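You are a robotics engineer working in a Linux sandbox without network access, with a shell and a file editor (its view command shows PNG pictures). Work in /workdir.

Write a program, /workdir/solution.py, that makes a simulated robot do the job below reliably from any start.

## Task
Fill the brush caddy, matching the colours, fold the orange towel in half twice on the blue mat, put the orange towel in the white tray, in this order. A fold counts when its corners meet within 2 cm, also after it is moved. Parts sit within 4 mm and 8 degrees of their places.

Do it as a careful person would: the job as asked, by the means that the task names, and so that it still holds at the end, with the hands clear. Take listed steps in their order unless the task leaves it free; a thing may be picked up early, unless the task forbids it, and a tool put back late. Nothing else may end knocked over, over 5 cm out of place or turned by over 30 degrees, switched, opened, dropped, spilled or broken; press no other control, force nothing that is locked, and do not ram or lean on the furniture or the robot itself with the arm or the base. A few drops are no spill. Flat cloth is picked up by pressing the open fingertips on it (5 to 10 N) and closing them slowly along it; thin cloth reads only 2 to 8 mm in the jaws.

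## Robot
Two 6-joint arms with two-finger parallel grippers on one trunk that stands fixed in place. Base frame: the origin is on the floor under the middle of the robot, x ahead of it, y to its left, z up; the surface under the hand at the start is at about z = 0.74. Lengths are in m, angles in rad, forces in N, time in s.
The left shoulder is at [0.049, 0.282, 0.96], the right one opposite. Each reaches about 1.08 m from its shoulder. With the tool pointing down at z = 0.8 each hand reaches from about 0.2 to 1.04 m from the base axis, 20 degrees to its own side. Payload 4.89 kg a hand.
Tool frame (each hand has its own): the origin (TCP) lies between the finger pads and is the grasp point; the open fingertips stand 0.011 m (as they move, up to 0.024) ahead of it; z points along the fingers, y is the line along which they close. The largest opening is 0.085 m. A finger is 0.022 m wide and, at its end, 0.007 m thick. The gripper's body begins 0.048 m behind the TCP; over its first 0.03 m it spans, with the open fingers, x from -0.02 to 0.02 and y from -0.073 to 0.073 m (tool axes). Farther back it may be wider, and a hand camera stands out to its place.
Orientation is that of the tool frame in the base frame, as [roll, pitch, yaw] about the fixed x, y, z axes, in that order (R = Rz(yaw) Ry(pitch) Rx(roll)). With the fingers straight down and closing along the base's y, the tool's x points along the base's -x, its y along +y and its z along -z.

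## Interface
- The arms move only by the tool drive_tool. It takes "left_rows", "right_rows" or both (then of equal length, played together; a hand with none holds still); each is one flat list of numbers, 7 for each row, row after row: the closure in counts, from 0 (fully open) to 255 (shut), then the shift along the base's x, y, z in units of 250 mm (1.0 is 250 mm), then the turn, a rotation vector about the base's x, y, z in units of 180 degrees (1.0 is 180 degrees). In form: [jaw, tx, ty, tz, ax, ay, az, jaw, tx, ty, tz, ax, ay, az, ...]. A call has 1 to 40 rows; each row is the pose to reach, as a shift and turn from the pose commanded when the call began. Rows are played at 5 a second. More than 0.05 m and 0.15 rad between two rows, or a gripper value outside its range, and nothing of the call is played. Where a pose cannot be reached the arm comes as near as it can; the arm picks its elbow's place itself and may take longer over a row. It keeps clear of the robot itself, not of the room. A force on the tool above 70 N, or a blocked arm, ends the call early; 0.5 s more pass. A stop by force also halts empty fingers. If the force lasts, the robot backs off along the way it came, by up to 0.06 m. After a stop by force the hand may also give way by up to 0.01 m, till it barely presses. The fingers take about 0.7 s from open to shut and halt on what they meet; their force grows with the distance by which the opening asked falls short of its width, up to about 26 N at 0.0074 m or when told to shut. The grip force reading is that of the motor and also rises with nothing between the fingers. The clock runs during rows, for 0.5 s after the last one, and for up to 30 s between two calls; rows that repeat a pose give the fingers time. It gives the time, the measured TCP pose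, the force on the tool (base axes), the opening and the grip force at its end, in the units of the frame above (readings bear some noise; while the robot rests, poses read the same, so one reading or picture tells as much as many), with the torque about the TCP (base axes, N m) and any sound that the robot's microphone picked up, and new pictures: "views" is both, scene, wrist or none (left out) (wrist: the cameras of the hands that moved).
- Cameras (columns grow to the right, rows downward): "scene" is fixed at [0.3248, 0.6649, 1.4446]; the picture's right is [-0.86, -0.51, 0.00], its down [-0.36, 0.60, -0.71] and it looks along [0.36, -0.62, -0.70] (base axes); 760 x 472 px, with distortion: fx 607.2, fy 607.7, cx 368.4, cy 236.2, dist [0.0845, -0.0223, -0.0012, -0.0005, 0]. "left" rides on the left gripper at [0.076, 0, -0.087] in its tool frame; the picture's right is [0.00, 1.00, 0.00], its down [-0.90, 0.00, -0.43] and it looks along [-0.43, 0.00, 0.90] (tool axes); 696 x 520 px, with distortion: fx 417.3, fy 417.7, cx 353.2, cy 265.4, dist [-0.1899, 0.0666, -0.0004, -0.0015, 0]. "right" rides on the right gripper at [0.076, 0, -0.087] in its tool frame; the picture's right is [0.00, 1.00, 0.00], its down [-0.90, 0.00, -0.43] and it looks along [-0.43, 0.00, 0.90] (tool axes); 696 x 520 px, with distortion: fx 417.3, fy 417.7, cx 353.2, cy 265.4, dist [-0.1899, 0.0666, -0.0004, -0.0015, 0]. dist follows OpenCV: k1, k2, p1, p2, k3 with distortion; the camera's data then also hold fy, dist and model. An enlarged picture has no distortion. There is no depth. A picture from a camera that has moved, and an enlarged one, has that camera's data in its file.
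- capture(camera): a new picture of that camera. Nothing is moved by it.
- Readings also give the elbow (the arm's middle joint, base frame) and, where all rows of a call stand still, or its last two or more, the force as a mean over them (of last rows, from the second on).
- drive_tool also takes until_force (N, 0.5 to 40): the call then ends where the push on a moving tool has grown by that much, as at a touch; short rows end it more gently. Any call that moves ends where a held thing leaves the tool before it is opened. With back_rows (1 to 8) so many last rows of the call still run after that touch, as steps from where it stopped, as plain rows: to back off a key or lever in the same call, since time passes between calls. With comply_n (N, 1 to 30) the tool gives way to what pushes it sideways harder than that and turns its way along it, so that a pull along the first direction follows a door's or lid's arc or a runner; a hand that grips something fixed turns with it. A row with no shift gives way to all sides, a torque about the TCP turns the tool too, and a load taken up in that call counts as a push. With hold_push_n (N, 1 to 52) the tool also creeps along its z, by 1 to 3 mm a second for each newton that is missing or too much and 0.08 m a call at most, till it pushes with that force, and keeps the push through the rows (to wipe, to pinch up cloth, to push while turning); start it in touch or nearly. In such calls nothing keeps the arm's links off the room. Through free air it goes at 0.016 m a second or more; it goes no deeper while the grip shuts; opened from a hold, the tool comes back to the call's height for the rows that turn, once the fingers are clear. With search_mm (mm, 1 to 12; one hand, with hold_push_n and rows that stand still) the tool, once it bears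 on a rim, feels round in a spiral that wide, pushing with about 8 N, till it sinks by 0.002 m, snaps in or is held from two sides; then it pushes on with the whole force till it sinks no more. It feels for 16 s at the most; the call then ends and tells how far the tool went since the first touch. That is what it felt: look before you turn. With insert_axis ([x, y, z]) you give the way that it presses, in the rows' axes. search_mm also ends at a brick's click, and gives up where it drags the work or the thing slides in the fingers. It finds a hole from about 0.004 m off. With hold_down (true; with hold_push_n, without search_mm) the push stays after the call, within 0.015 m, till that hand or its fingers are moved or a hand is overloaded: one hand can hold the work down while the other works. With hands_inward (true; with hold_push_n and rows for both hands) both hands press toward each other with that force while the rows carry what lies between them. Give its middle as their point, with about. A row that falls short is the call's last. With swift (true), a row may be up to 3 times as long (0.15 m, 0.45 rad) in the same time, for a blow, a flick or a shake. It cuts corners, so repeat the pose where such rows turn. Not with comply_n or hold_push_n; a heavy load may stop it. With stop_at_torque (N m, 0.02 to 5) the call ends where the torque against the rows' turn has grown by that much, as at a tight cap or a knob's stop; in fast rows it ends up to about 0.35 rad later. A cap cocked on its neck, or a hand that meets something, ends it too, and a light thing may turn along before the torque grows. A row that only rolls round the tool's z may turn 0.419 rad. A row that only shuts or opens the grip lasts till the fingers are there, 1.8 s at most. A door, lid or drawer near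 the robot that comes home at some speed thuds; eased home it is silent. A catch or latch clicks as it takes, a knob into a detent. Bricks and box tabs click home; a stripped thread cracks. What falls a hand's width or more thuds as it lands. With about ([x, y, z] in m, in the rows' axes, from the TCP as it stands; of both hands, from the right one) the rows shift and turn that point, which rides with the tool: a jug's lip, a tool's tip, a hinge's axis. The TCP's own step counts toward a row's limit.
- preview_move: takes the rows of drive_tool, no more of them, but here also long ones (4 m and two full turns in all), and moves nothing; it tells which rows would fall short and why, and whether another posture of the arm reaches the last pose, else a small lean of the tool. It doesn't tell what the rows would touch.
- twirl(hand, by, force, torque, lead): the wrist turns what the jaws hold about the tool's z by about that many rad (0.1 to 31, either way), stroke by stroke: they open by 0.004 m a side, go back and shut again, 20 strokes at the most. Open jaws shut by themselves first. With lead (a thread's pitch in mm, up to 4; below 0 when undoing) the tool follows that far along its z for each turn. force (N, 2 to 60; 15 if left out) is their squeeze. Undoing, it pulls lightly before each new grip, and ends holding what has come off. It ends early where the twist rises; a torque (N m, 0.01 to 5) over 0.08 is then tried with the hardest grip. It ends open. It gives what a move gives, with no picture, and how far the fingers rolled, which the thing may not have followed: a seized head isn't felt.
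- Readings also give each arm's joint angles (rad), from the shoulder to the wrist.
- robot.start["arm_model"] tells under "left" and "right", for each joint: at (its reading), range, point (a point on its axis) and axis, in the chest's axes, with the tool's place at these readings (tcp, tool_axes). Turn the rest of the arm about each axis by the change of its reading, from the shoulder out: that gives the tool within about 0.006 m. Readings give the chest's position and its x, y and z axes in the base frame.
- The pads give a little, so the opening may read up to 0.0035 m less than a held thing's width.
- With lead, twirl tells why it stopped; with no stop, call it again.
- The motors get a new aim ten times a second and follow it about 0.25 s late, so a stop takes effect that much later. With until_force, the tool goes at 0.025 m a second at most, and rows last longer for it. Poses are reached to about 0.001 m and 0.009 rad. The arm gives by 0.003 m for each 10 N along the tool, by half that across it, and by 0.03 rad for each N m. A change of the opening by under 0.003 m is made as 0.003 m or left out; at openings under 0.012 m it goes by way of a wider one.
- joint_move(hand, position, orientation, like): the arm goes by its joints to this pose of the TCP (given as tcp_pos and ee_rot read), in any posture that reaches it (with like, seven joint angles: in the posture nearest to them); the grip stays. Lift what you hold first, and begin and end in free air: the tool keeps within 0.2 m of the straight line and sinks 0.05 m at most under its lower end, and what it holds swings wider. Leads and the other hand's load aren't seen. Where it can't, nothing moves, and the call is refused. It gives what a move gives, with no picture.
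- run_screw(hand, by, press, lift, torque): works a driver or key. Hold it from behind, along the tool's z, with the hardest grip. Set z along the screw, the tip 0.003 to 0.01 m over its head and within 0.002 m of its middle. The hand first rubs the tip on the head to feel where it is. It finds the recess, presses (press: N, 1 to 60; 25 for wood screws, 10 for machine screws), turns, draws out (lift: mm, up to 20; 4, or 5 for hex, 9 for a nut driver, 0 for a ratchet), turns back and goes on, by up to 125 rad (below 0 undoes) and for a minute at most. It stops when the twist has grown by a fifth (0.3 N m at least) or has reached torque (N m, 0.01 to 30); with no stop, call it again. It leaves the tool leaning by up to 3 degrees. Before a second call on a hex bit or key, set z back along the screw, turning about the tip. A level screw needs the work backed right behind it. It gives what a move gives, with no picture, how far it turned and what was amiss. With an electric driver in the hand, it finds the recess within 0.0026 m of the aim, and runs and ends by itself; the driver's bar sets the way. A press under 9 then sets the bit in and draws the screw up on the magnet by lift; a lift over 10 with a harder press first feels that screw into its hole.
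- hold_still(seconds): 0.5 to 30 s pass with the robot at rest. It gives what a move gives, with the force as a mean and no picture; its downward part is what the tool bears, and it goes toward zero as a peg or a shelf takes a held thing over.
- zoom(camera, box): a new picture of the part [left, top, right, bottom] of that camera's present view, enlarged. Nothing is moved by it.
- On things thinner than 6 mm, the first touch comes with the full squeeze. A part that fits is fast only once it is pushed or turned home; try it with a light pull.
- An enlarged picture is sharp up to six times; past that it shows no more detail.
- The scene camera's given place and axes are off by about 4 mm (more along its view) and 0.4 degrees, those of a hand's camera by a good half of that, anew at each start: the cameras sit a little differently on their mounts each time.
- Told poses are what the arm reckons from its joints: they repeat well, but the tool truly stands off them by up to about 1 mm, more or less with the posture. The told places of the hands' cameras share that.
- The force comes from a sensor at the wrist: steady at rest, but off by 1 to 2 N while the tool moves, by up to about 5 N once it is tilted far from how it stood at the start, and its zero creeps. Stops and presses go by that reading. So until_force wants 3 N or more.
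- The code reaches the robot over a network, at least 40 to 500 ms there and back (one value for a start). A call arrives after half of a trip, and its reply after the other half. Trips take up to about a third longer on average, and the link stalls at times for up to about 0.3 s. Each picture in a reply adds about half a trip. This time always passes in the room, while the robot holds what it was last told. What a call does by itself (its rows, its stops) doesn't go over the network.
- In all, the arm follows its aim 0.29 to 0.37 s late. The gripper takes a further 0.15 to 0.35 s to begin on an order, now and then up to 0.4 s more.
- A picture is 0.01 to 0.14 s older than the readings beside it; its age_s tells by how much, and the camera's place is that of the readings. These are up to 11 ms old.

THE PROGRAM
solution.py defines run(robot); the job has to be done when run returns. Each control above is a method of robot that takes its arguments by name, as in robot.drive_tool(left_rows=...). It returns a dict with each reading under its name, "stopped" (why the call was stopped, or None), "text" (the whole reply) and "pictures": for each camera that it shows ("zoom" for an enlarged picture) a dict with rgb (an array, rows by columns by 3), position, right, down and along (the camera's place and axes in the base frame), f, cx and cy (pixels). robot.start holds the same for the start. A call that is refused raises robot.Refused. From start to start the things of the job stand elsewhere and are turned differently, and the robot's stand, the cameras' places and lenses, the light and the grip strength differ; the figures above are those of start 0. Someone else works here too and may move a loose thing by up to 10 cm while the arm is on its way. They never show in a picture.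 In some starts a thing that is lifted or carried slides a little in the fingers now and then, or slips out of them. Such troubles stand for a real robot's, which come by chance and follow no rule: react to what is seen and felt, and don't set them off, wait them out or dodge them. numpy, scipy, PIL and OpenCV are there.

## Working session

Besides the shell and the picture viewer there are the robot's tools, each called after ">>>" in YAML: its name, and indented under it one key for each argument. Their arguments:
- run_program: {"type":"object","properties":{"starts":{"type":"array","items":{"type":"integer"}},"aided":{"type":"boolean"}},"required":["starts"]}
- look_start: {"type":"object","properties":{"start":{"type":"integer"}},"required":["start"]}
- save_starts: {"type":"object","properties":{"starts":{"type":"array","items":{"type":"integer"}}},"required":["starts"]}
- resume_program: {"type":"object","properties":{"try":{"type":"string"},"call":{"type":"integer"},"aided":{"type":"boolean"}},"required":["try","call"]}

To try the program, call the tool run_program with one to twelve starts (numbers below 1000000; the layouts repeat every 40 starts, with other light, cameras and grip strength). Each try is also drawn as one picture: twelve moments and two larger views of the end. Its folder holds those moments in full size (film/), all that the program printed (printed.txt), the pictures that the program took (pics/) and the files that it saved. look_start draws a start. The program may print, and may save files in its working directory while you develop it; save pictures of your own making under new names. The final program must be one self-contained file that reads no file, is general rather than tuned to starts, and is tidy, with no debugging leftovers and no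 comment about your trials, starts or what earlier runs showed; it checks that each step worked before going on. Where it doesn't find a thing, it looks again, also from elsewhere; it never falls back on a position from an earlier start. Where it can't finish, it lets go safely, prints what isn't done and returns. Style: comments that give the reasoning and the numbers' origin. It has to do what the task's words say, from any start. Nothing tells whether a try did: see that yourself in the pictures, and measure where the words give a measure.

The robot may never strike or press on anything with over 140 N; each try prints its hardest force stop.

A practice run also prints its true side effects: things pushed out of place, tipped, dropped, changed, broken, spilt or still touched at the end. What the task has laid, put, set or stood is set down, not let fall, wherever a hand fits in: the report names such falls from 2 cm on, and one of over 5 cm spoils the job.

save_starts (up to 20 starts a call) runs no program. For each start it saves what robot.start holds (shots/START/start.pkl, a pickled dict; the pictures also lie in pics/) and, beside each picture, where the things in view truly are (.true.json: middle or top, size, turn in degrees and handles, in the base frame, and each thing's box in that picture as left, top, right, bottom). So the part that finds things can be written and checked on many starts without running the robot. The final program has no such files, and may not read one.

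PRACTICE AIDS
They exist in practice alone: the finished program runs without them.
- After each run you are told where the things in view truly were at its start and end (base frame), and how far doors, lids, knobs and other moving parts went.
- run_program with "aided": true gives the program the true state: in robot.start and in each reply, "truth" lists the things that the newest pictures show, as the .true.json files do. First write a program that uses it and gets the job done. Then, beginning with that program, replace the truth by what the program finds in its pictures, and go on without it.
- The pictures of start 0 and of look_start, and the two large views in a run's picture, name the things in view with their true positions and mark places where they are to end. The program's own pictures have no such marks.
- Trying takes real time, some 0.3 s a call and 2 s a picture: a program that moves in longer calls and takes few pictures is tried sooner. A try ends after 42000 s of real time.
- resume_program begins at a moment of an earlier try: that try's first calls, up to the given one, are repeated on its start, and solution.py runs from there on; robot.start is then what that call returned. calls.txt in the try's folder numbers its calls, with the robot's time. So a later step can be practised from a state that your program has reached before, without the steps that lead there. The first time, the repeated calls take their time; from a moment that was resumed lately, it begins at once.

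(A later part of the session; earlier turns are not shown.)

View /workdir/view/b.png

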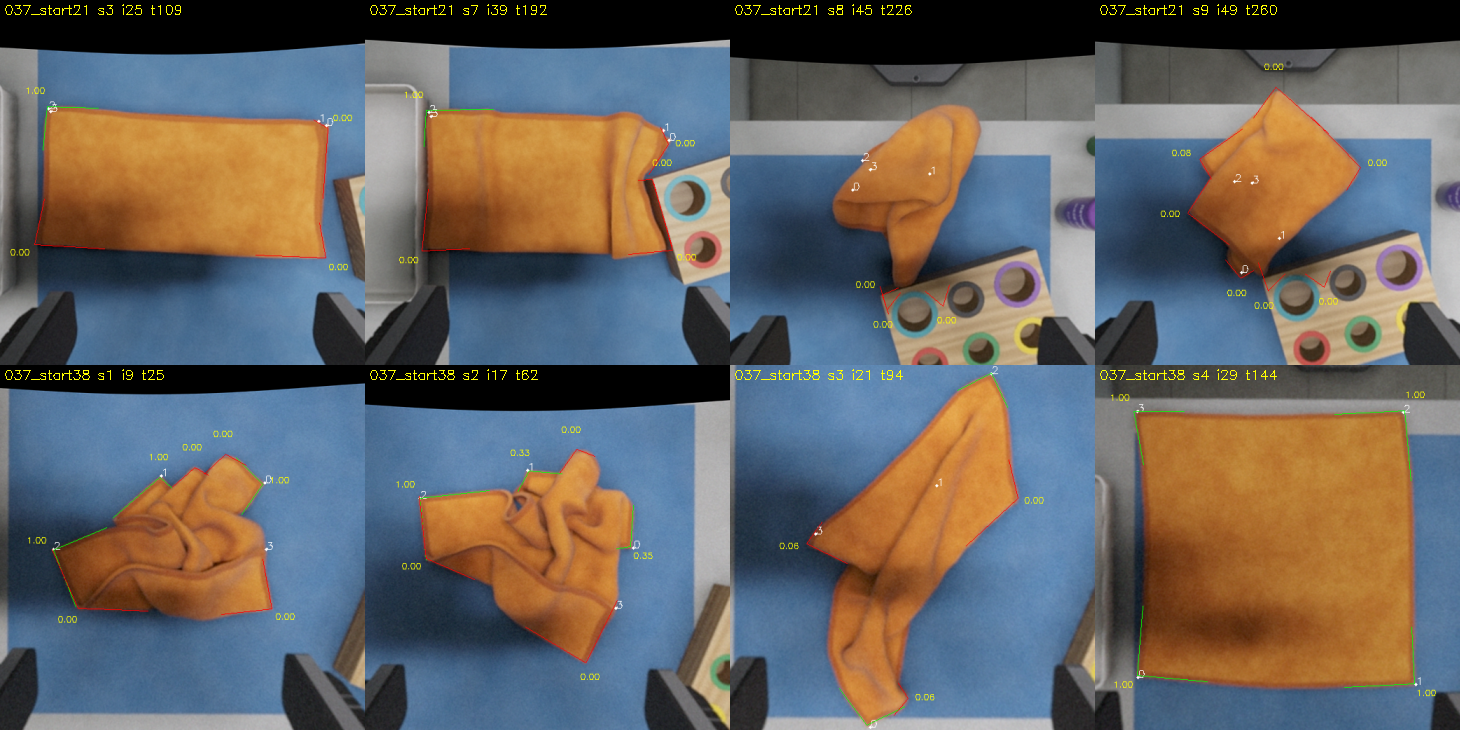

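```bash
cd /workdir && ls && wc -l src/*.py dev/*.py && cat src/f_towel.py
```

```text
dev
pics
runs
shots
solution.py
src
src_bak1
start0
view
   244 src/a_base.py
   188 src/b_rig.py
   253 src/c_caddyvision.py
   399 src/d_caddy.py
   161 src/e_towelvision.py
   547 src/f_towel.py
    33 src/g_run.py
    19 dev/c1.py
    25 dev/e1.py
    26 dev/e2.py
    28 dev/e3.py
    17 dev/e4.py
    21 dev/e5.py
     3 dev/e6.py
    20 dev/e7.py
     3 dev/e8.py
    10 dev/ed.py
    28 dev/geo.py
    48 dev/hooks.py
   243 dev/lib0.py
    17 dev/mont.py
    42 dev/off.py
    11 dev/s1.py
     6 dev/s10.py
    30 dev/s11.py
    21 dev/s12.py
    20 dev/s13.py
     8 dev/s14.py
    15 dev/s15.py
    15 dev/s16.py
     5 dev/s17.py
    16 dev/s18.py
     9 dev/s19.py
    17 dev/s2.py
     7 dev/s20.py
    11 dev/s21.py
     6 dev/s22.py
    11 dev/s23.py
    10 dev/s24.py
    13 dev/s25.py
     9 dev/s26.py
     5 dev/s3.py
    18 dev/s4.py
    23 dev/s5.py
    43 dev/s6.py
    18 dev/s7.py
    13 dev/s8.py
     8 dev/s9.py
    13 dev/t1.py
    15 dev/t2.py
    28 dev/t3.py
    45 dev/t4.py
     7 dev/t5.py
    44 dev/t6.py
    17 dev/t7.py
    17 dev/t8.py
     9 dev/t9.py
    30 dev/tail1.py
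    22 dev/tail2.py
    30 dev/tail3.py
    21 dev/tail4.py
    18 dev/x1.py
    30 dev/x2.py
    34 dev/x3.py
    21 dev/x4.py
  3144 total


# ---------------------------------------------------------------- folding the towel

SHUT_TIP = tip_ahead(0)
HELD = 0.027    # a pinched corner is held this far inside both its edges
HALF = SIDE / 2 - HELD      # so the hands hold an edge straight at twice this apart


def other(hand):
    return HANDS[hand == "left"]


class Pinch:
    """A pleat that is gathered from the towel's rim at `xy` along `inward`.

    The outer finger stands on the mat, so that the lowest ply is taken too, and the tool leans
    so that the inner one bears as well.
    """

    # By the number of plies: opening, lean, push, and the least that the jaws read with all held.
    WAYS = {1: (0.05, 0.05, 7, 0.0015), 2: (0.05, 0.1, 9, 0.0055), 4: (0.07, 0.2, 10, 0.009)}

    def __init__(self, xy, inward, yaw, plies=1):
        self.inward = inward
        self.opening, lean, self.push, self.least = self.WAYS[plies]
        tips = at_height(xy + inward * (self.opening / 2 - 0.005), TABLE + min(plies * PLY / 2, 0.008))
        self.pose = Pose(tips, yaw, lean * inward, tip_ahead(self.opening))

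    @staticmethod
    def at_corner(hand, corner):
        """Along the diagonal, or nearer the longer leg if little of the other one lies free."""
        # The inner pad comes down 45 mm from the corner and reaches 12 mm to each side.
        angle = np.arcsin(np.clip((min(corner.lengths) - 0.012) / 0.045, 0.14, np.sqrt(0.5)))
        long = int(np.argmax(corner.lengths))
        inward = unit(np.cos(angle) * corner.legs[long] + np.sin(angle) * corner.legs[1 - long])
        side = SIGN[hand] * np.pi / 2
        pinch = Pinch(corner.xy, inward, wrap(bearing(inward) + side, side / 2))
        # The turn after which the edge that is held points to the other hand.
        pinch.turn = wrap(-side - bearing(corner.legs[hand == "left"]))
        return pinch


class TowelJob:
    """Spreads the towel, folds it twice and lays it in the tray."""

    def __init__(self, rig, mat, caddy):
        self.rig, self.mat, self.caddy = rig, mat, caddy
        self.middle, self.tray = mat, None
        self.folds, self.taken, self.tries = 0, [], 0
        # The towel is spread from the mat's near side on, as far as the arms can fold up. Its
        # middle line keeps from the tray on the right as far as the caddy on the left allows.
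        self.near = max(mat[0] - 0.17, 0.35)
        for self.line in mat[1] - np.arange(0.005, 0.046, 0.005):
            edge = np.array([self.near, self.line + SIDE / 2]) + np.outer(np.arange(34), [0.01, 0])
            if caddy.gap(edge).min() > 0.025 and caddy.gap(edge[0]) > 0.1:
                break

    def run(self):
        for _ in range(24):
            try:
                if self.step():
                    return
            except Failed as trouble:
                print(f"{trouble}; looking again")
                self.let_go()
        raise Failed("the towel is not " + ("in the tray" if self.folds == 2 else "folded twice"))

    def step(self):
        """See how the towel lies and do what comes next. Gives whether it is done."""
        if self.tray is None:
            self.look_for_tray()
        outline = self.survey()
        sheet = Sheet(outline)
        if self.folds and not self.is_neat(sheet):
            print("The folds are not neat; opening the towel again")
            self.folds = 0
            self.hang_out(outline)
        elif self.folds == 2:
            self.look_for_tray()
            if self.tray.gap(outline.xy).max() < 0.002:
                return True
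            self.carry(outline, sheet)
        elif self.folds == 1:
            self.fold_across(outline, sheet)
        elif corners := self.flat_corners(outline, sheet):
            if self.make_room(outline, {hand: Pinch.at_corner(hand, corners[hand]) for hand in HANDS}):
                self.fold_over(corners)
        else:
            self.open_out(outline)
        return False

    def is_neat(self, sheet):
        """Is the towel a rectangle of the size that its folds should give?"""
        depth, width = [(SIDE, SIDE), (SIDE / 2, SIDE), (SIDE / 2, SIDE / 2)][self.folds]
        return (-0.02 < sheet.depth - depth < 0.03 and -0.02 < sheet.width - width < 0.03
                and sheet.fill > 0.88)

    def flat_corners(self, outline, sheet):
        """The near corners, if the towel lies open and no pleat would get into a pinch there."""
        found = {(far, hand): corner for corner in outline.corners() for far in (0, 1) for hand in HANDS
                 if distance(corner.xy, sheet.place(far * sheet.depth,
                                                    (hand == "right") * sheet.width)) < 0.03}
        near = {hand: found.get((0, hand)) for hand in HANDS}
        if not (self.is_neat(sheet) and all(near.values())):
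            return None
        # A pleat takes up 3 cm or more. A far corner may be hidden by the caddy.
        sides = [distance(one.xy, two.xy) for one, two in itertools.combinations(found.values(), 2)]
        legs = [min(corner.lengths) for corner in near.values()]
        return near if min(sides) > SIDE - 0.022 and min(legs) > 0.034 else None

    # ------------------------------------------------------------ looking

    def facing(self, hand, xy, far, yaw=0.0):
        """The pose that shows this place from `far`, from as straight above as the arm can."""
        # The middle of what the fingers leave free of the picture is 0.27 rad off the tool's z.
        beside, ahead = 0.076 - far * np.sin(0.27), far * np.cos(0.27) - 0.087
        return self.rig.reaching(hand, at_height(xy + beside * heading(yaw), TABLE), yaw,
                                 -0.27 * heading(yaw), ahead)

    def outline(self, hand, centre):
        view = self.rig.view(hand)
        view.hide(self.caddy.hull(), 2)     # its wood is nearly the towel's colour
        return Outline(view, centre, TABLE + 2 ** self.folds * PLY - 0.001)

    def look(self, hand, xy, far, yaw=0.0):
        self.rig.look(hand, self.facing(hand, xy, far, yaw), opening=OPEN)
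        return self.outline(hand, xy)

    def park(self, hand):
        """Where a hand waits, out of the other one's way and picture."""
        y = max(self.line + 0.33, 0.05) if hand == "left" else self.line - 0.26
        return self.rig.reaching(hand, [self.near, y, 1.05], 0.0, (0, 0.15 * SIGN[hand]))

    def survey(self):
        """The whole outline of the towel."""
        self.rig.go("left", self.park("left"), opening=OPEN, roughly=True)
        far = (0.45, 0.36, 0.3)[self.folds]
        for _ in range(4):
            try:
                outline = self.look("right", self.middle, far)
            except Failed:
                # It is looked for at the mat's middle, and from there once round.
                lost = distance(self.middle, self.mat) > 0.01
                self.middle = self.mat + (0 if lost else 0.2 * heading(self.rig.reading["time_s"]))
                self.folds = 0
                raise
            moved, self.middle = distance(outline.middle, self.middle), outline.middle
            if not outline.seen.all():
                far = min(far + 0.05, 0.5)
            elif far > 0.4 and np.ptp(outline.xy, axis=0).max() < 0.3 and not self.folds:
                far = 0.38      # a heap is small, and its hems show better from nearer by
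            elif moved < 0.04:
                break
        return outline

    def look_for_tray(self):
        """Find the tray, which stands right of the mat; first in the picture at hand."""
        near = self.mat + [0, -0.33] if self.tray is None else self.tray.xy
        for off in ([None] if self.tray else []) + [(0, 0.03), (-0.08, 0.08), (0.08, 0)]:
            if off:
                self.rig.go("left", self.park("left"), opening=OPEN, roughly=True)
                self.rig.look("right", self.facing("right", near + off, 0.42), opening=OPEN)
            tray, fit = find_tray(self.rig.view("right"), near, 0.16)
            if fit > 0.4:       # a true fit gives 0.6 to 0.9, a false one about 0.1
                self.tray = tray
                return
        raise Failed("the tray is not in sight")

    # ------------------------------------------------------------ handling cloth

    def clearance(self, pose, opening):
        """The hand's least gap to the caddy and to the tray's rim."""
        points = pose.pos + hand_points(opening) @ pose.rot.T
        return min([0.1, *self.caddy.gap(points[points[:, 2] < FILLED_TOP + 0.005, :2]),
                    *abs(self.tray.gap(points[points[:, 2] < TRAY_RIM + 0.005, :2]))])

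    def room(self, hand, pinch, shift=(0, 0)):
        """The least of the hand's clearance and of what the arm has to spare at this pinch."""
        pose = pinch.pose.shifted(at_height(shift, 0))
        return min(self.clearance(pose, pinch.opening), self.rig.spare_fold(hand, pose),
                   self.rig.spare_reach(hand, pose.shifted(0.03 * UP)),
                   pose.point(-WRIST)[1] - self.rig.right_limit + 0.02)

    def holding(self, hand):
        """Shut on nothing the jaws read 0; a pleat of one ply reads 3 mm or more."""
        return not self.rig.asked[hand] and self.rig.opening(hand) > 0.0015

    def check_holding(self, *hands):
        for hand in hands:
            if not self.holding(hand):
                raise Failed(f"the towel is not in the {hand} hand")

    def tips(self, hand):
        return self.rig.pose(hand).point(SHUT_TIP)

    def held_at(self, hand, xy, z, yaw, lean=(0.0, 0.0)):
        """The pose with the shut fingertips at this place."""
        return self.rig.reaching(hand, at_height(xy, z), yaw, lean, SHUT_TIP)

    def pinch(self, pinches):
        """Press the open fingertips on the cloth, shut them slowly and lift a little."""
        rig, way = self.rig, next(iter(pinches.values()))

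        def each(leg):
            return {hand: leg(hand, pinch) for hand, pinch in pinches.items()}

        rig.move(each(lambda hand, pinch: [(self.above(hand, pinch.pose, 0.09), way.opening),
                                           (pinch.pose.shifted(0.025 * UP), None)]), rest=1)
        rig.move(each(lambda hand, pinch: [(pinch.pose.shifted(0.002 * UP), None)]),
                 speed=0.02, until_force=6)
        rig.move(each(lambda hand, pinch: [(None, None)]), least=3, hold_push_n=way.push)
        # Sliding inward while they shut, the fingers take the cloth well up between the pads.
        rig.move(each(lambda hand, pinch: [
            (rig.pose(hand).shifted(at_height(0.012 * pinch.inward, 0)), 0.0)]),
            least=round(way.opening / 0.007), rest=2, hold_push_n=way.push)
        rig.move(each(lambda hand, pinch: [(rig.pose(hand).shifted(0.02 * UP), None)]), speed=0.1)
        if min(map(rig.opening, pinches)) < way.least:
            raise Failed("the fingers didn't get all plies of the towel")

    def above(self, hand, pose, by):
        """The same fingertips' place this much higher, leaning more if the reach needs it."""
        return self.rig.reaching(hand, pose.point(SHUT_TIP) + by * UP, pose.yaw, pose.lean, SHUT_TIP)

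    def rise(self, *hands):
        """Straight up, to above everything on the table."""
        poses = {hand: self.rig.pose(hand) for hand in hands}
        self.rig.move({hand: [(self.above(hand, pose, max(0.9 - pose.pos[2], 0)), None)]
                       for hand, pose in poses.items()}, roughly=True)

    def both(self, ahead, z, half, yaws):
        """A leg for each hand: fingertips `ahead` of the near side, `half` to either side."""
        return {hand: self.held_at(hand, [self.near + ahead, self.line + SIGN[hand] * half], z,
                                   yaws[hand]) for hand in HANDS}

    def together(self, *legs, **options):
        self.rig.move({hand: [(leg[hand], None) for leg in legs] for hand in HANDS}, **options)
        self.check_holding(*HANDS)

    def smooth_out(self, inward, plies=1):
        """Open while stroking outward just over the cloth, so that the pleat comes undone."""
        paths, opening = {}, Pinch.WAYS[1][0]

        def stroke(hand, out, rise=0.003):
            tips = at_height(self.tips(hand)[:2] - out * inward[hand], TABLE + plies * PLY + rise)
            return self.rig.reaching(hand, tips, self.rig.pose(hand).yaw, ahead=tip_ahead(opening))

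        for hand in inward:
            for out in np.arange(0.07, 0, -0.01):
                if self.clearance(stroke(hand, out), opening) > 0.008:
                    break
            paths[hand] = [(pose, opening) for pose in (
                stroke(hand, min(out, opening / 2)), stroke(hand, out), stroke(hand, out, 0.05))]
        self.rig.move(paths, speed=0.06, roughly=True)
        self.rise(*inward)

    def press_on(self, xy, opening, force):
        """Set the right hand's open fingertips on the towel here. Gives their height."""
        def tips(z):
            return self.rig.reaching("right", at_height(xy, z), 0.0, ahead=tip_ahead(opening))

        self.rig.go("right", tips(TABLE + 0.13), tips(TABLE + 0.07), opening=opening, rest=1)
        self.rig.go("right", tips(TABLE + 0.002), speed=0.015, until_force=force)
        return self.rig.pose("right").point(tip_ahead(opening))[2]

    def make_room(self, outline, pinches):
        """Gives whether the hands have room for these pinches. If not, slides the towel so that
        they will: pressed in its middle it moves as a whole, as the mat is smooth."""
        def room(shift):
            return min(self.room(hand, pinch, shift) for hand, pinch in pinches.items())

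        def free(shift):
            rim = outline.xy[::10] + shift
            return min(self.caddy.gap(rim).min(), self.tray.gap(rim).min(),
                       MAT_HALF + 0.03 - np.abs(rim - self.mat).max())
< truncated lines 352-363 >
...                             ahead=tip_ahead(0.07)), speed=0.05, rest=1)
        self.rise("right")
        self.middle = outline.middle + shift
        return False

    def let_go(self):
        """After a mishap: set down what is still held, and free both hands."""
        rig = self.rig
        holding = [hand for hand in HANDS if self.holding(hand)]
        for hand in HANDS:
            if hand not in holding:
                rig.go(hand, opening=max(rig.opening(hand), 0.04), roughly=True)
                self.rise(hand)
                rig.go(hand, self.park(hand), roughly=True)
        if not holding:
            return
        tips = {hand: self.tips(hand) for hand in holding}
        height = max(tip[2] for tip in tips.values())
        # Cloth that hangs is drawn from far to near as it comes down, so that it lands spread.
        if height > TABLE + 0.14 and not self.folds:
            middle = np.mean(list(tips.values()), 0)
            ways = [(0.25, min(height, 1.1)), (0.04, TABLE + 0.014)]
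            self.middle = np.array([self.near + 0.15, self.line])
            paths = {hand: [[self.near + ahead, self.line + tips[hand][1] - middle[1], z]
                            for ahead, z in ways] for hand in holding}
        else:
            paths = {hand: [at_height(tips[hand], TABLE + 0.014 + self.folds * PLY)] for hand in holding}
        rig.move({hand: [(self.held_at(hand, tip, tip[2], rig.pose(hand).yaw), None) for tip in path]
                  for hand, path in paths.items()}, speed=0.1, roughly=True)
        rig.move({hand: [(None, 0.045)] for hand in holding}, rest=1, roughly=True)
        self.rise(*holding)

    # ------------------------------------------------------------ spreading

    def pairs(self, corners):
        """Corners for the left and the right hand that may be neighbours, the likeliest first."""
        ranked = []
        for pair in itertools.permutations(corners, 2):
            apart, true = distance(pair[0].xy, pair[1].xy), pair[0].score * pair[1].score
            turn = max(abs(Pinch.at_corner(*each).turn) for each in zip(HANDS, pair))
            first, last = corners.index(pair[0]), corners.index(pair[1])
            between = (corners + corners)[first + 1:last + len(corners) * (last < first)]
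            # One of them has to lie well open, to be still free when the other has been lifted.
            if ((0.1 if true > 0.2 else 0.2) < apart < SIDE + 0.02 and turn < 1.9
                    and max(min(corner.lengths) for corner in pair) > 0.033):
                free = sum(min(*corner.lengths, 0.05) for corner in pair)
                again = sum(distance([corner.xy for corner in pair], old).max() < 0.03
                            for old in self.taken)
                ranked.append((true + 0.3 * (pair[0].score + pair[1].score) + 15 * free - 0.2 * turn
                               - sum(corner.score for corner in between) - 0.7 * again, pair))
        return [pair for _, pair in sorted(ranked, key=lambda trial: -trial[0])]

    def aside(self, hand, corners, pinches):
        """Where the corner that is taken first waits, so that the other hand has room."""
        stays, pinch = corners[other(hand)].xy, pinches[other(hand)].pose
        between = corners[hand].xy - stays
        apart = np.clip(np.linalg.norm(between) - 0.03, 0.22, 0.25)
        for toward in (0.0, 0.5, 1.0, 2.0):     # along the edge if it can, else more to its side
            xy = stays + apart * unit(unit(between) + [0, toward * SIGN[hand]])
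            pose = self.held_at(hand, xy, TABLE + 0.09, pinches[hand].pose.yaw)
            look = self.facing(other(hand), stays, 0.25, pinch.yaw)
            if self.clearance(pose, 0.02) > 0.015 and self.rig.can({
                    hand: [(pinches[hand].pose, None)] + [(pose, None)] * 3,
                    other(hand): [(self.park(other(hand)), None)] * 2 + [(look, None), (pinch, None)]}):
                return pose
        return None

    def open_out(self, outline):
        """Spread the towel by two corners; or else hang it out by one, to bare its neighbours."""
        corners = outline.corners()
        self.tries += 1
        for pair in self.pairs(corners)[:1]:
            held = dict(zip(HANDS, pair))
            pinches = {hand: Pinch.at_corner(hand, held[hand]) for hand in HANDS}
            if not self.make_room(outline, pinches):
                return
            self.taken.append([corner.xy for corner in pair])
            # The more covered corner is taken first, as lifting the other one might bury it.
            first = min(HANDS, key=lambda hand: min(*held[hand].lengths, 0.04))
            if aside := self.aside(first, held, pinches):
                self.spread(held, first, aside)
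                return
        true = [corner for corner in corners if corner.score > 0.4]
        corner = max(true, key=lambda corner: min(*corner.lengths, 0.05), default=None)
        if not corner:
            self.hang_out(outline)
        elif self.make_room(outline, {"right": Pinch.at_corner("right", corner)}):
            self.hang_out(outline, corner)

    def hang_out(self, outline, corner=None):
        """Lift the towel by a corner, or by a pleat of its top ply, and draw it out on the mat."""
        rig, hand = self.rig, "right"
        if corner:
            self.pinch({hand: self.aim(hand, corner)})
        else:
            z = self.press_on(outline.middle, 0.05, 3)
            rig.go(hand, self.held_at(hand, outline.middle, z, 0.0), opening=0.0, least=7, rest=2)
        self.check_holding(hand)
        # The diagonal runs to the near left, so that an edge may come to face the robot.
        end, axis = np.array([self.near + 0.01, self.line + 0.09]), heading(-0.5)
        yaw = bearing(axis) - np.pi / 2 if corner else 0.0
        yaw = wrap(yaw, rig.pose(hand).yaw) if abs(wrap(yaw, rig.pose(hand).yaw)) < 2.3 else yaw
        rig.go(hand, self.above(hand, rig.pose(hand), 0.2), *(
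            self.held_at(hand, end + along * axis, TABLE + z, yaw) for along, z in ((0.2, 0.46), (0.36, 0.45))),
            speed=0.15, rest=3)
        self.check_holding(hand)
        rig.go(hand, *(self.held_at(hand, end + along * axis, TABLE + z, yaw)
                       for along, z in ((0.36, 0.39), (0.05, 0.05), (0, 0.012))), speed=0.12)
        self.smooth_out({hand: axis})
        self.middle = end + 0.17 * axis

    def aim(self, hand, corner, within=0.025):
        """Look at the corner again from close by, just before it is taken."""
        yaw = Pinch.at_corner(hand, corner).pose.yaw
        for _ in range(2):
            seen = corner_near(self.look(hand, corner.xy, 0.25, yaw), corner.xy, within)
            moved, corner, within = distance(seen.xy, corner.xy), seen, 0.025
            if moved < 0.03:
                break
        pinch = Pinch.at_corner(hand, corner)
        if self.room(hand, pinch) < 0.003:
            raise Failed(f"the {hand} hand has no room at its corner")
        return pinch

    def spread(self, corners, first, aside):
        """Let the towel hang from two corners and draw it flat onto the mat."""
        rig, second = self.rig, other(first)
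        rig.go(second, self.park(second), roughly=True)
        pinches = {first: self.aim(first, corners[first])}
        self.pinch(pinches)
        rig.go(first, aside, speed=0.1)
        self.check_holding(first)
        pinches[second] = self.aim(second, corners[second], within=0.07)
        self.pinch({second: pinches[second]})
        yaws = {hand: pinch.pose.yaw + pinch.turn for hand, pinch in pinches.items()}
        half = min(distance(*map(self.tips, HANDS)) / 2, 0.12)
        self.together(self.both(0.12, 0.95, half, yaws), self.both(0.15, 1.1, half, yaws),
                      speed=0.15, rest=2)
        self.together(self.both(0.15, 1.1, SIDE / 2 - 0.008, yaws), speed=0.015, until_force=3)
        half = distance(*map(self.tips, HANDS)) / 2 - 0.003
        self.together(self.both(0.27, 1.1, half, yaws), speed=0.15, rest=3)
        self.together(*(self.both(ahead, z, half, yaws) for ahead, z in (
            (0.27, 1.045), (0.05, 0.785), (0.0, TABLE + 0.01))), speed=0.12)
        self.smooth_out({hand: turned(pinch.inward, pinch.turn) for hand, pinch in pinches.items()})
        self.middle = np.array([self.near + 0.13, self.line])

    # ------------------------------------------------------------ folding

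    def fold_over(self, corners):
        """Hang the towel from its near corners, lay it down away from the robot, and bring
        those corners back onto the lower ones."""
        self.rig.move({hand: [(self.facing(hand, corners[hand].xy, 0.25, SIGN[hand] * np.pi / 4), OPEN)]
                       for hand in HANDS}, rest=1, roughly=True, views="wrist")
        self.pinch({hand: Pinch.at_corner(hand, corner_near(
            self.outline(hand, corners[hand].xy), corners[hand].xy, 0.02)) for hand in HANDS})

        def leg(ahead, z, degrees):
            return self.both(ahead, z, HALF, {hand: SIGN[hand] * np.radians(degrees) for hand in HANDS})

        for _ in range(3):
            self.together(leg(0.05, 0.925, 70), leg(-0.04, 1.045, 100), speed=0.15, rest=2)
            self.together(leg(0.06, 1.01, 100), leg(0.13, 0.965, 100), leg(0.18, 0.885, 45),
                          leg(0.1, 0.835, 45), speed=0.12, rest=1, views="wrist")
            lower = self.lower_corners()
            if lower:
                break
        else:
            self.together(leg(0.05, 0.925, 70), leg(0.15, 1.1, 45), speed=0.15)
            raise Failed("the towel's lower edge doesn't come to lie flat")

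        def over(lower, ahead, z):
            # The second fold leaves the inner ply 18 mm longer than the outer one. Laid half of
            # that to the right, it ends half of that off at either end.
            right = unit(lower[1] - lower[0])
            middle = (lower[0] + lower[1]) / 2 + ahead * left_of(right) + 0.008 * right
            return {hand: self.held_at(hand, middle - SIGN[hand] * HALF * turned(right, -0.025), TABLE + z,
                                       bearing(left_of(right)) + SIGN[hand] * np.pi / 4)
                    for hand in HANDS}

        # Now that the lower edge is known, a little over half of the towel is laid down again, so
        # that the upper half comes back taut and finds the crease by itself.
        self.together(over(lower, 0.12, 0.125), over(lower, 0.175, 0.11), over(lower, 0.12, 0.11),
                      over(lower, 0.07, 0.085), speed=0.1, rest=1, views="wrist")
        lower = self.lower_corners() or lower
        self.together(over(lower, 0.042, 0.045), over(lower, HELD, 0.016), speed=0.08)
        right = unit(lower[1] - lower[0])
        away = left_of(right)
        self.smooth_out({hand: unit(away + SIGN[hand] * right) for hand in HANDS}, plies=2)
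        self.folds, self.middle = 1, (lower[0] + lower[1]) / 2 + SIDE / 4 * away

    def lower_corners(self):
        """The two corners that lie on the mat under the hands, if both lie flat."""
        lower = []
        for hand in HANDS:
            expected = np.array([self.near + 0.03, self.line + SIGN[hand] * SIDE / 2])
            near = [corner for corner in self.outline(hand, expected).corners()
                    if distance(corner.xy, expected) < 0.07 and corner.score > 0.3]
            if not near:
                return None
            lower.append(min(near, key=lambda corner: distance(corner.xy, expected)).xy)
        return lower if abs(distance(*lower) - SIDE) < 0.015 else None

    def fold_across(self, outline, sheet):
        """Take the strip's left end in an arc onto its right end."""
        rig, hand = self.rig, "right"
        right, away, yaw = sheet.right, sheet.away, bearing(sheet.away)

        def on_end(outline, side):
            """The place on this end's rim that lies 6 cm from the open side, near the corners."""
            inside = sheet.centre + side * 0.09 * right
            inside = inside + (0.06 - outline.extent(inside, -away)) * away
            return inside + outline.extent(inside, side * right) * side * right

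        def over(xy, along, z, back=0.0):
            return self.held_at(hand, xy + along * right, TABLE + z, yaw, -back * right)

        start = on_end(outline, -1)
        self.pinch({hand: Pinch(start, right, yaw, plies=2)})
        rig.go(hand, over(start, 0.04, 0.045), over(start, 0.08, 0.1), over(start, 0.15, 0.125),
               speed=0.12, rest=1, views="wrist")
        self.check_holding(hand)
        # The lying half slides a little as the other one is lifted, so its end is measured now.
        end = on_end(self.outline(hand, sheet.centre), 1) - 0.011 * away - 0.006 * right
        # The 4 cm of cloth that are gathered in the jaws fall outward as the hand draws off.
        rig.go(hand, over(end, -0.085, 0.09, 0.2), over(end, -0.04, 0.04, 0.3), speed=0.12)
        self.check_holding(hand)
        rig.go(hand, opening=0.04, rest=1)
        rig.go(hand, over(end, -0.015, 0.045, 0.3), over(end, -0.015, 0.1, 0.3), speed=0.08)
        self.rise(hand)
        self.folds, self.middle = 2, sheet.centre + SIDE / 4 * right

    def carry(self, outline, sheet):
        """Let the packet hang from its open corner, where the pinch keeps all four corners
        together, and lay it into the tray with its closed corner first."""
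        rig, hand = self.rig, "right"
        inward = unit(sheet.away - sheet.right)
        pinch = Pinch(sheet.place(0.003, sheet.width - 0.003), inward, bearing(inward) - np.pi / 2, 4)
        if not self.make_room(outline, {hand: pinch}):
            return
        self.pinch({hand: pinch})
        held = self.tips(hand)[:2]
        hangs = sheet.place(sheet.depth, 0) - held
        free = np.linalg.norm(hangs) - 0.015
        # A quarter turn takes the held corner to the tray's left, so the arm keeps off the wall.
        turn = wrap(self.tray.yaw - bearing(sheet.away)) - np.pi / 2
        goal = self.tray.xy + turned(held - sheet.centre + 0.008 * pinch.inward, turn)

        def over(xy, along, z, turn):
            return self.held_at(hand, xy + along * turned(unit(hangs), turn), TABLE + z,
                                pinch.pose.yaw + turn, 0.3 * turned(pinch.inward, turn))

        rig.go(hand, over(held, 0.015, 0.07, 0), over(held, 0.07, free + 0.07, 0), speed=0.1)
        rig.go(hand, over(goal, 0.7 * free, free + 0.07, turn), speed=0.12, rest=2)
        self.check_holding(hand)
        rig.go(hand, over(goal, 0.7 * free, free + 0.02, turn),
               over(goal, 0.35 * free, 0.7 * free + 0.004, turn),
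               over(goal, 0.1 * free, 0.35 * free + 0.004, turn), over(goal, 0, 0.024, turn), speed=0.08)
        self.middle = self.tray.xy
        rig.go(hand, over(goal, -0.005, 0.036, turn), opening=0.04, least=3, rest=1)
        rig.go(hand, over(goal, -0.015, 0.076, turn), speed=0.08)
        self.rise(hand)
```

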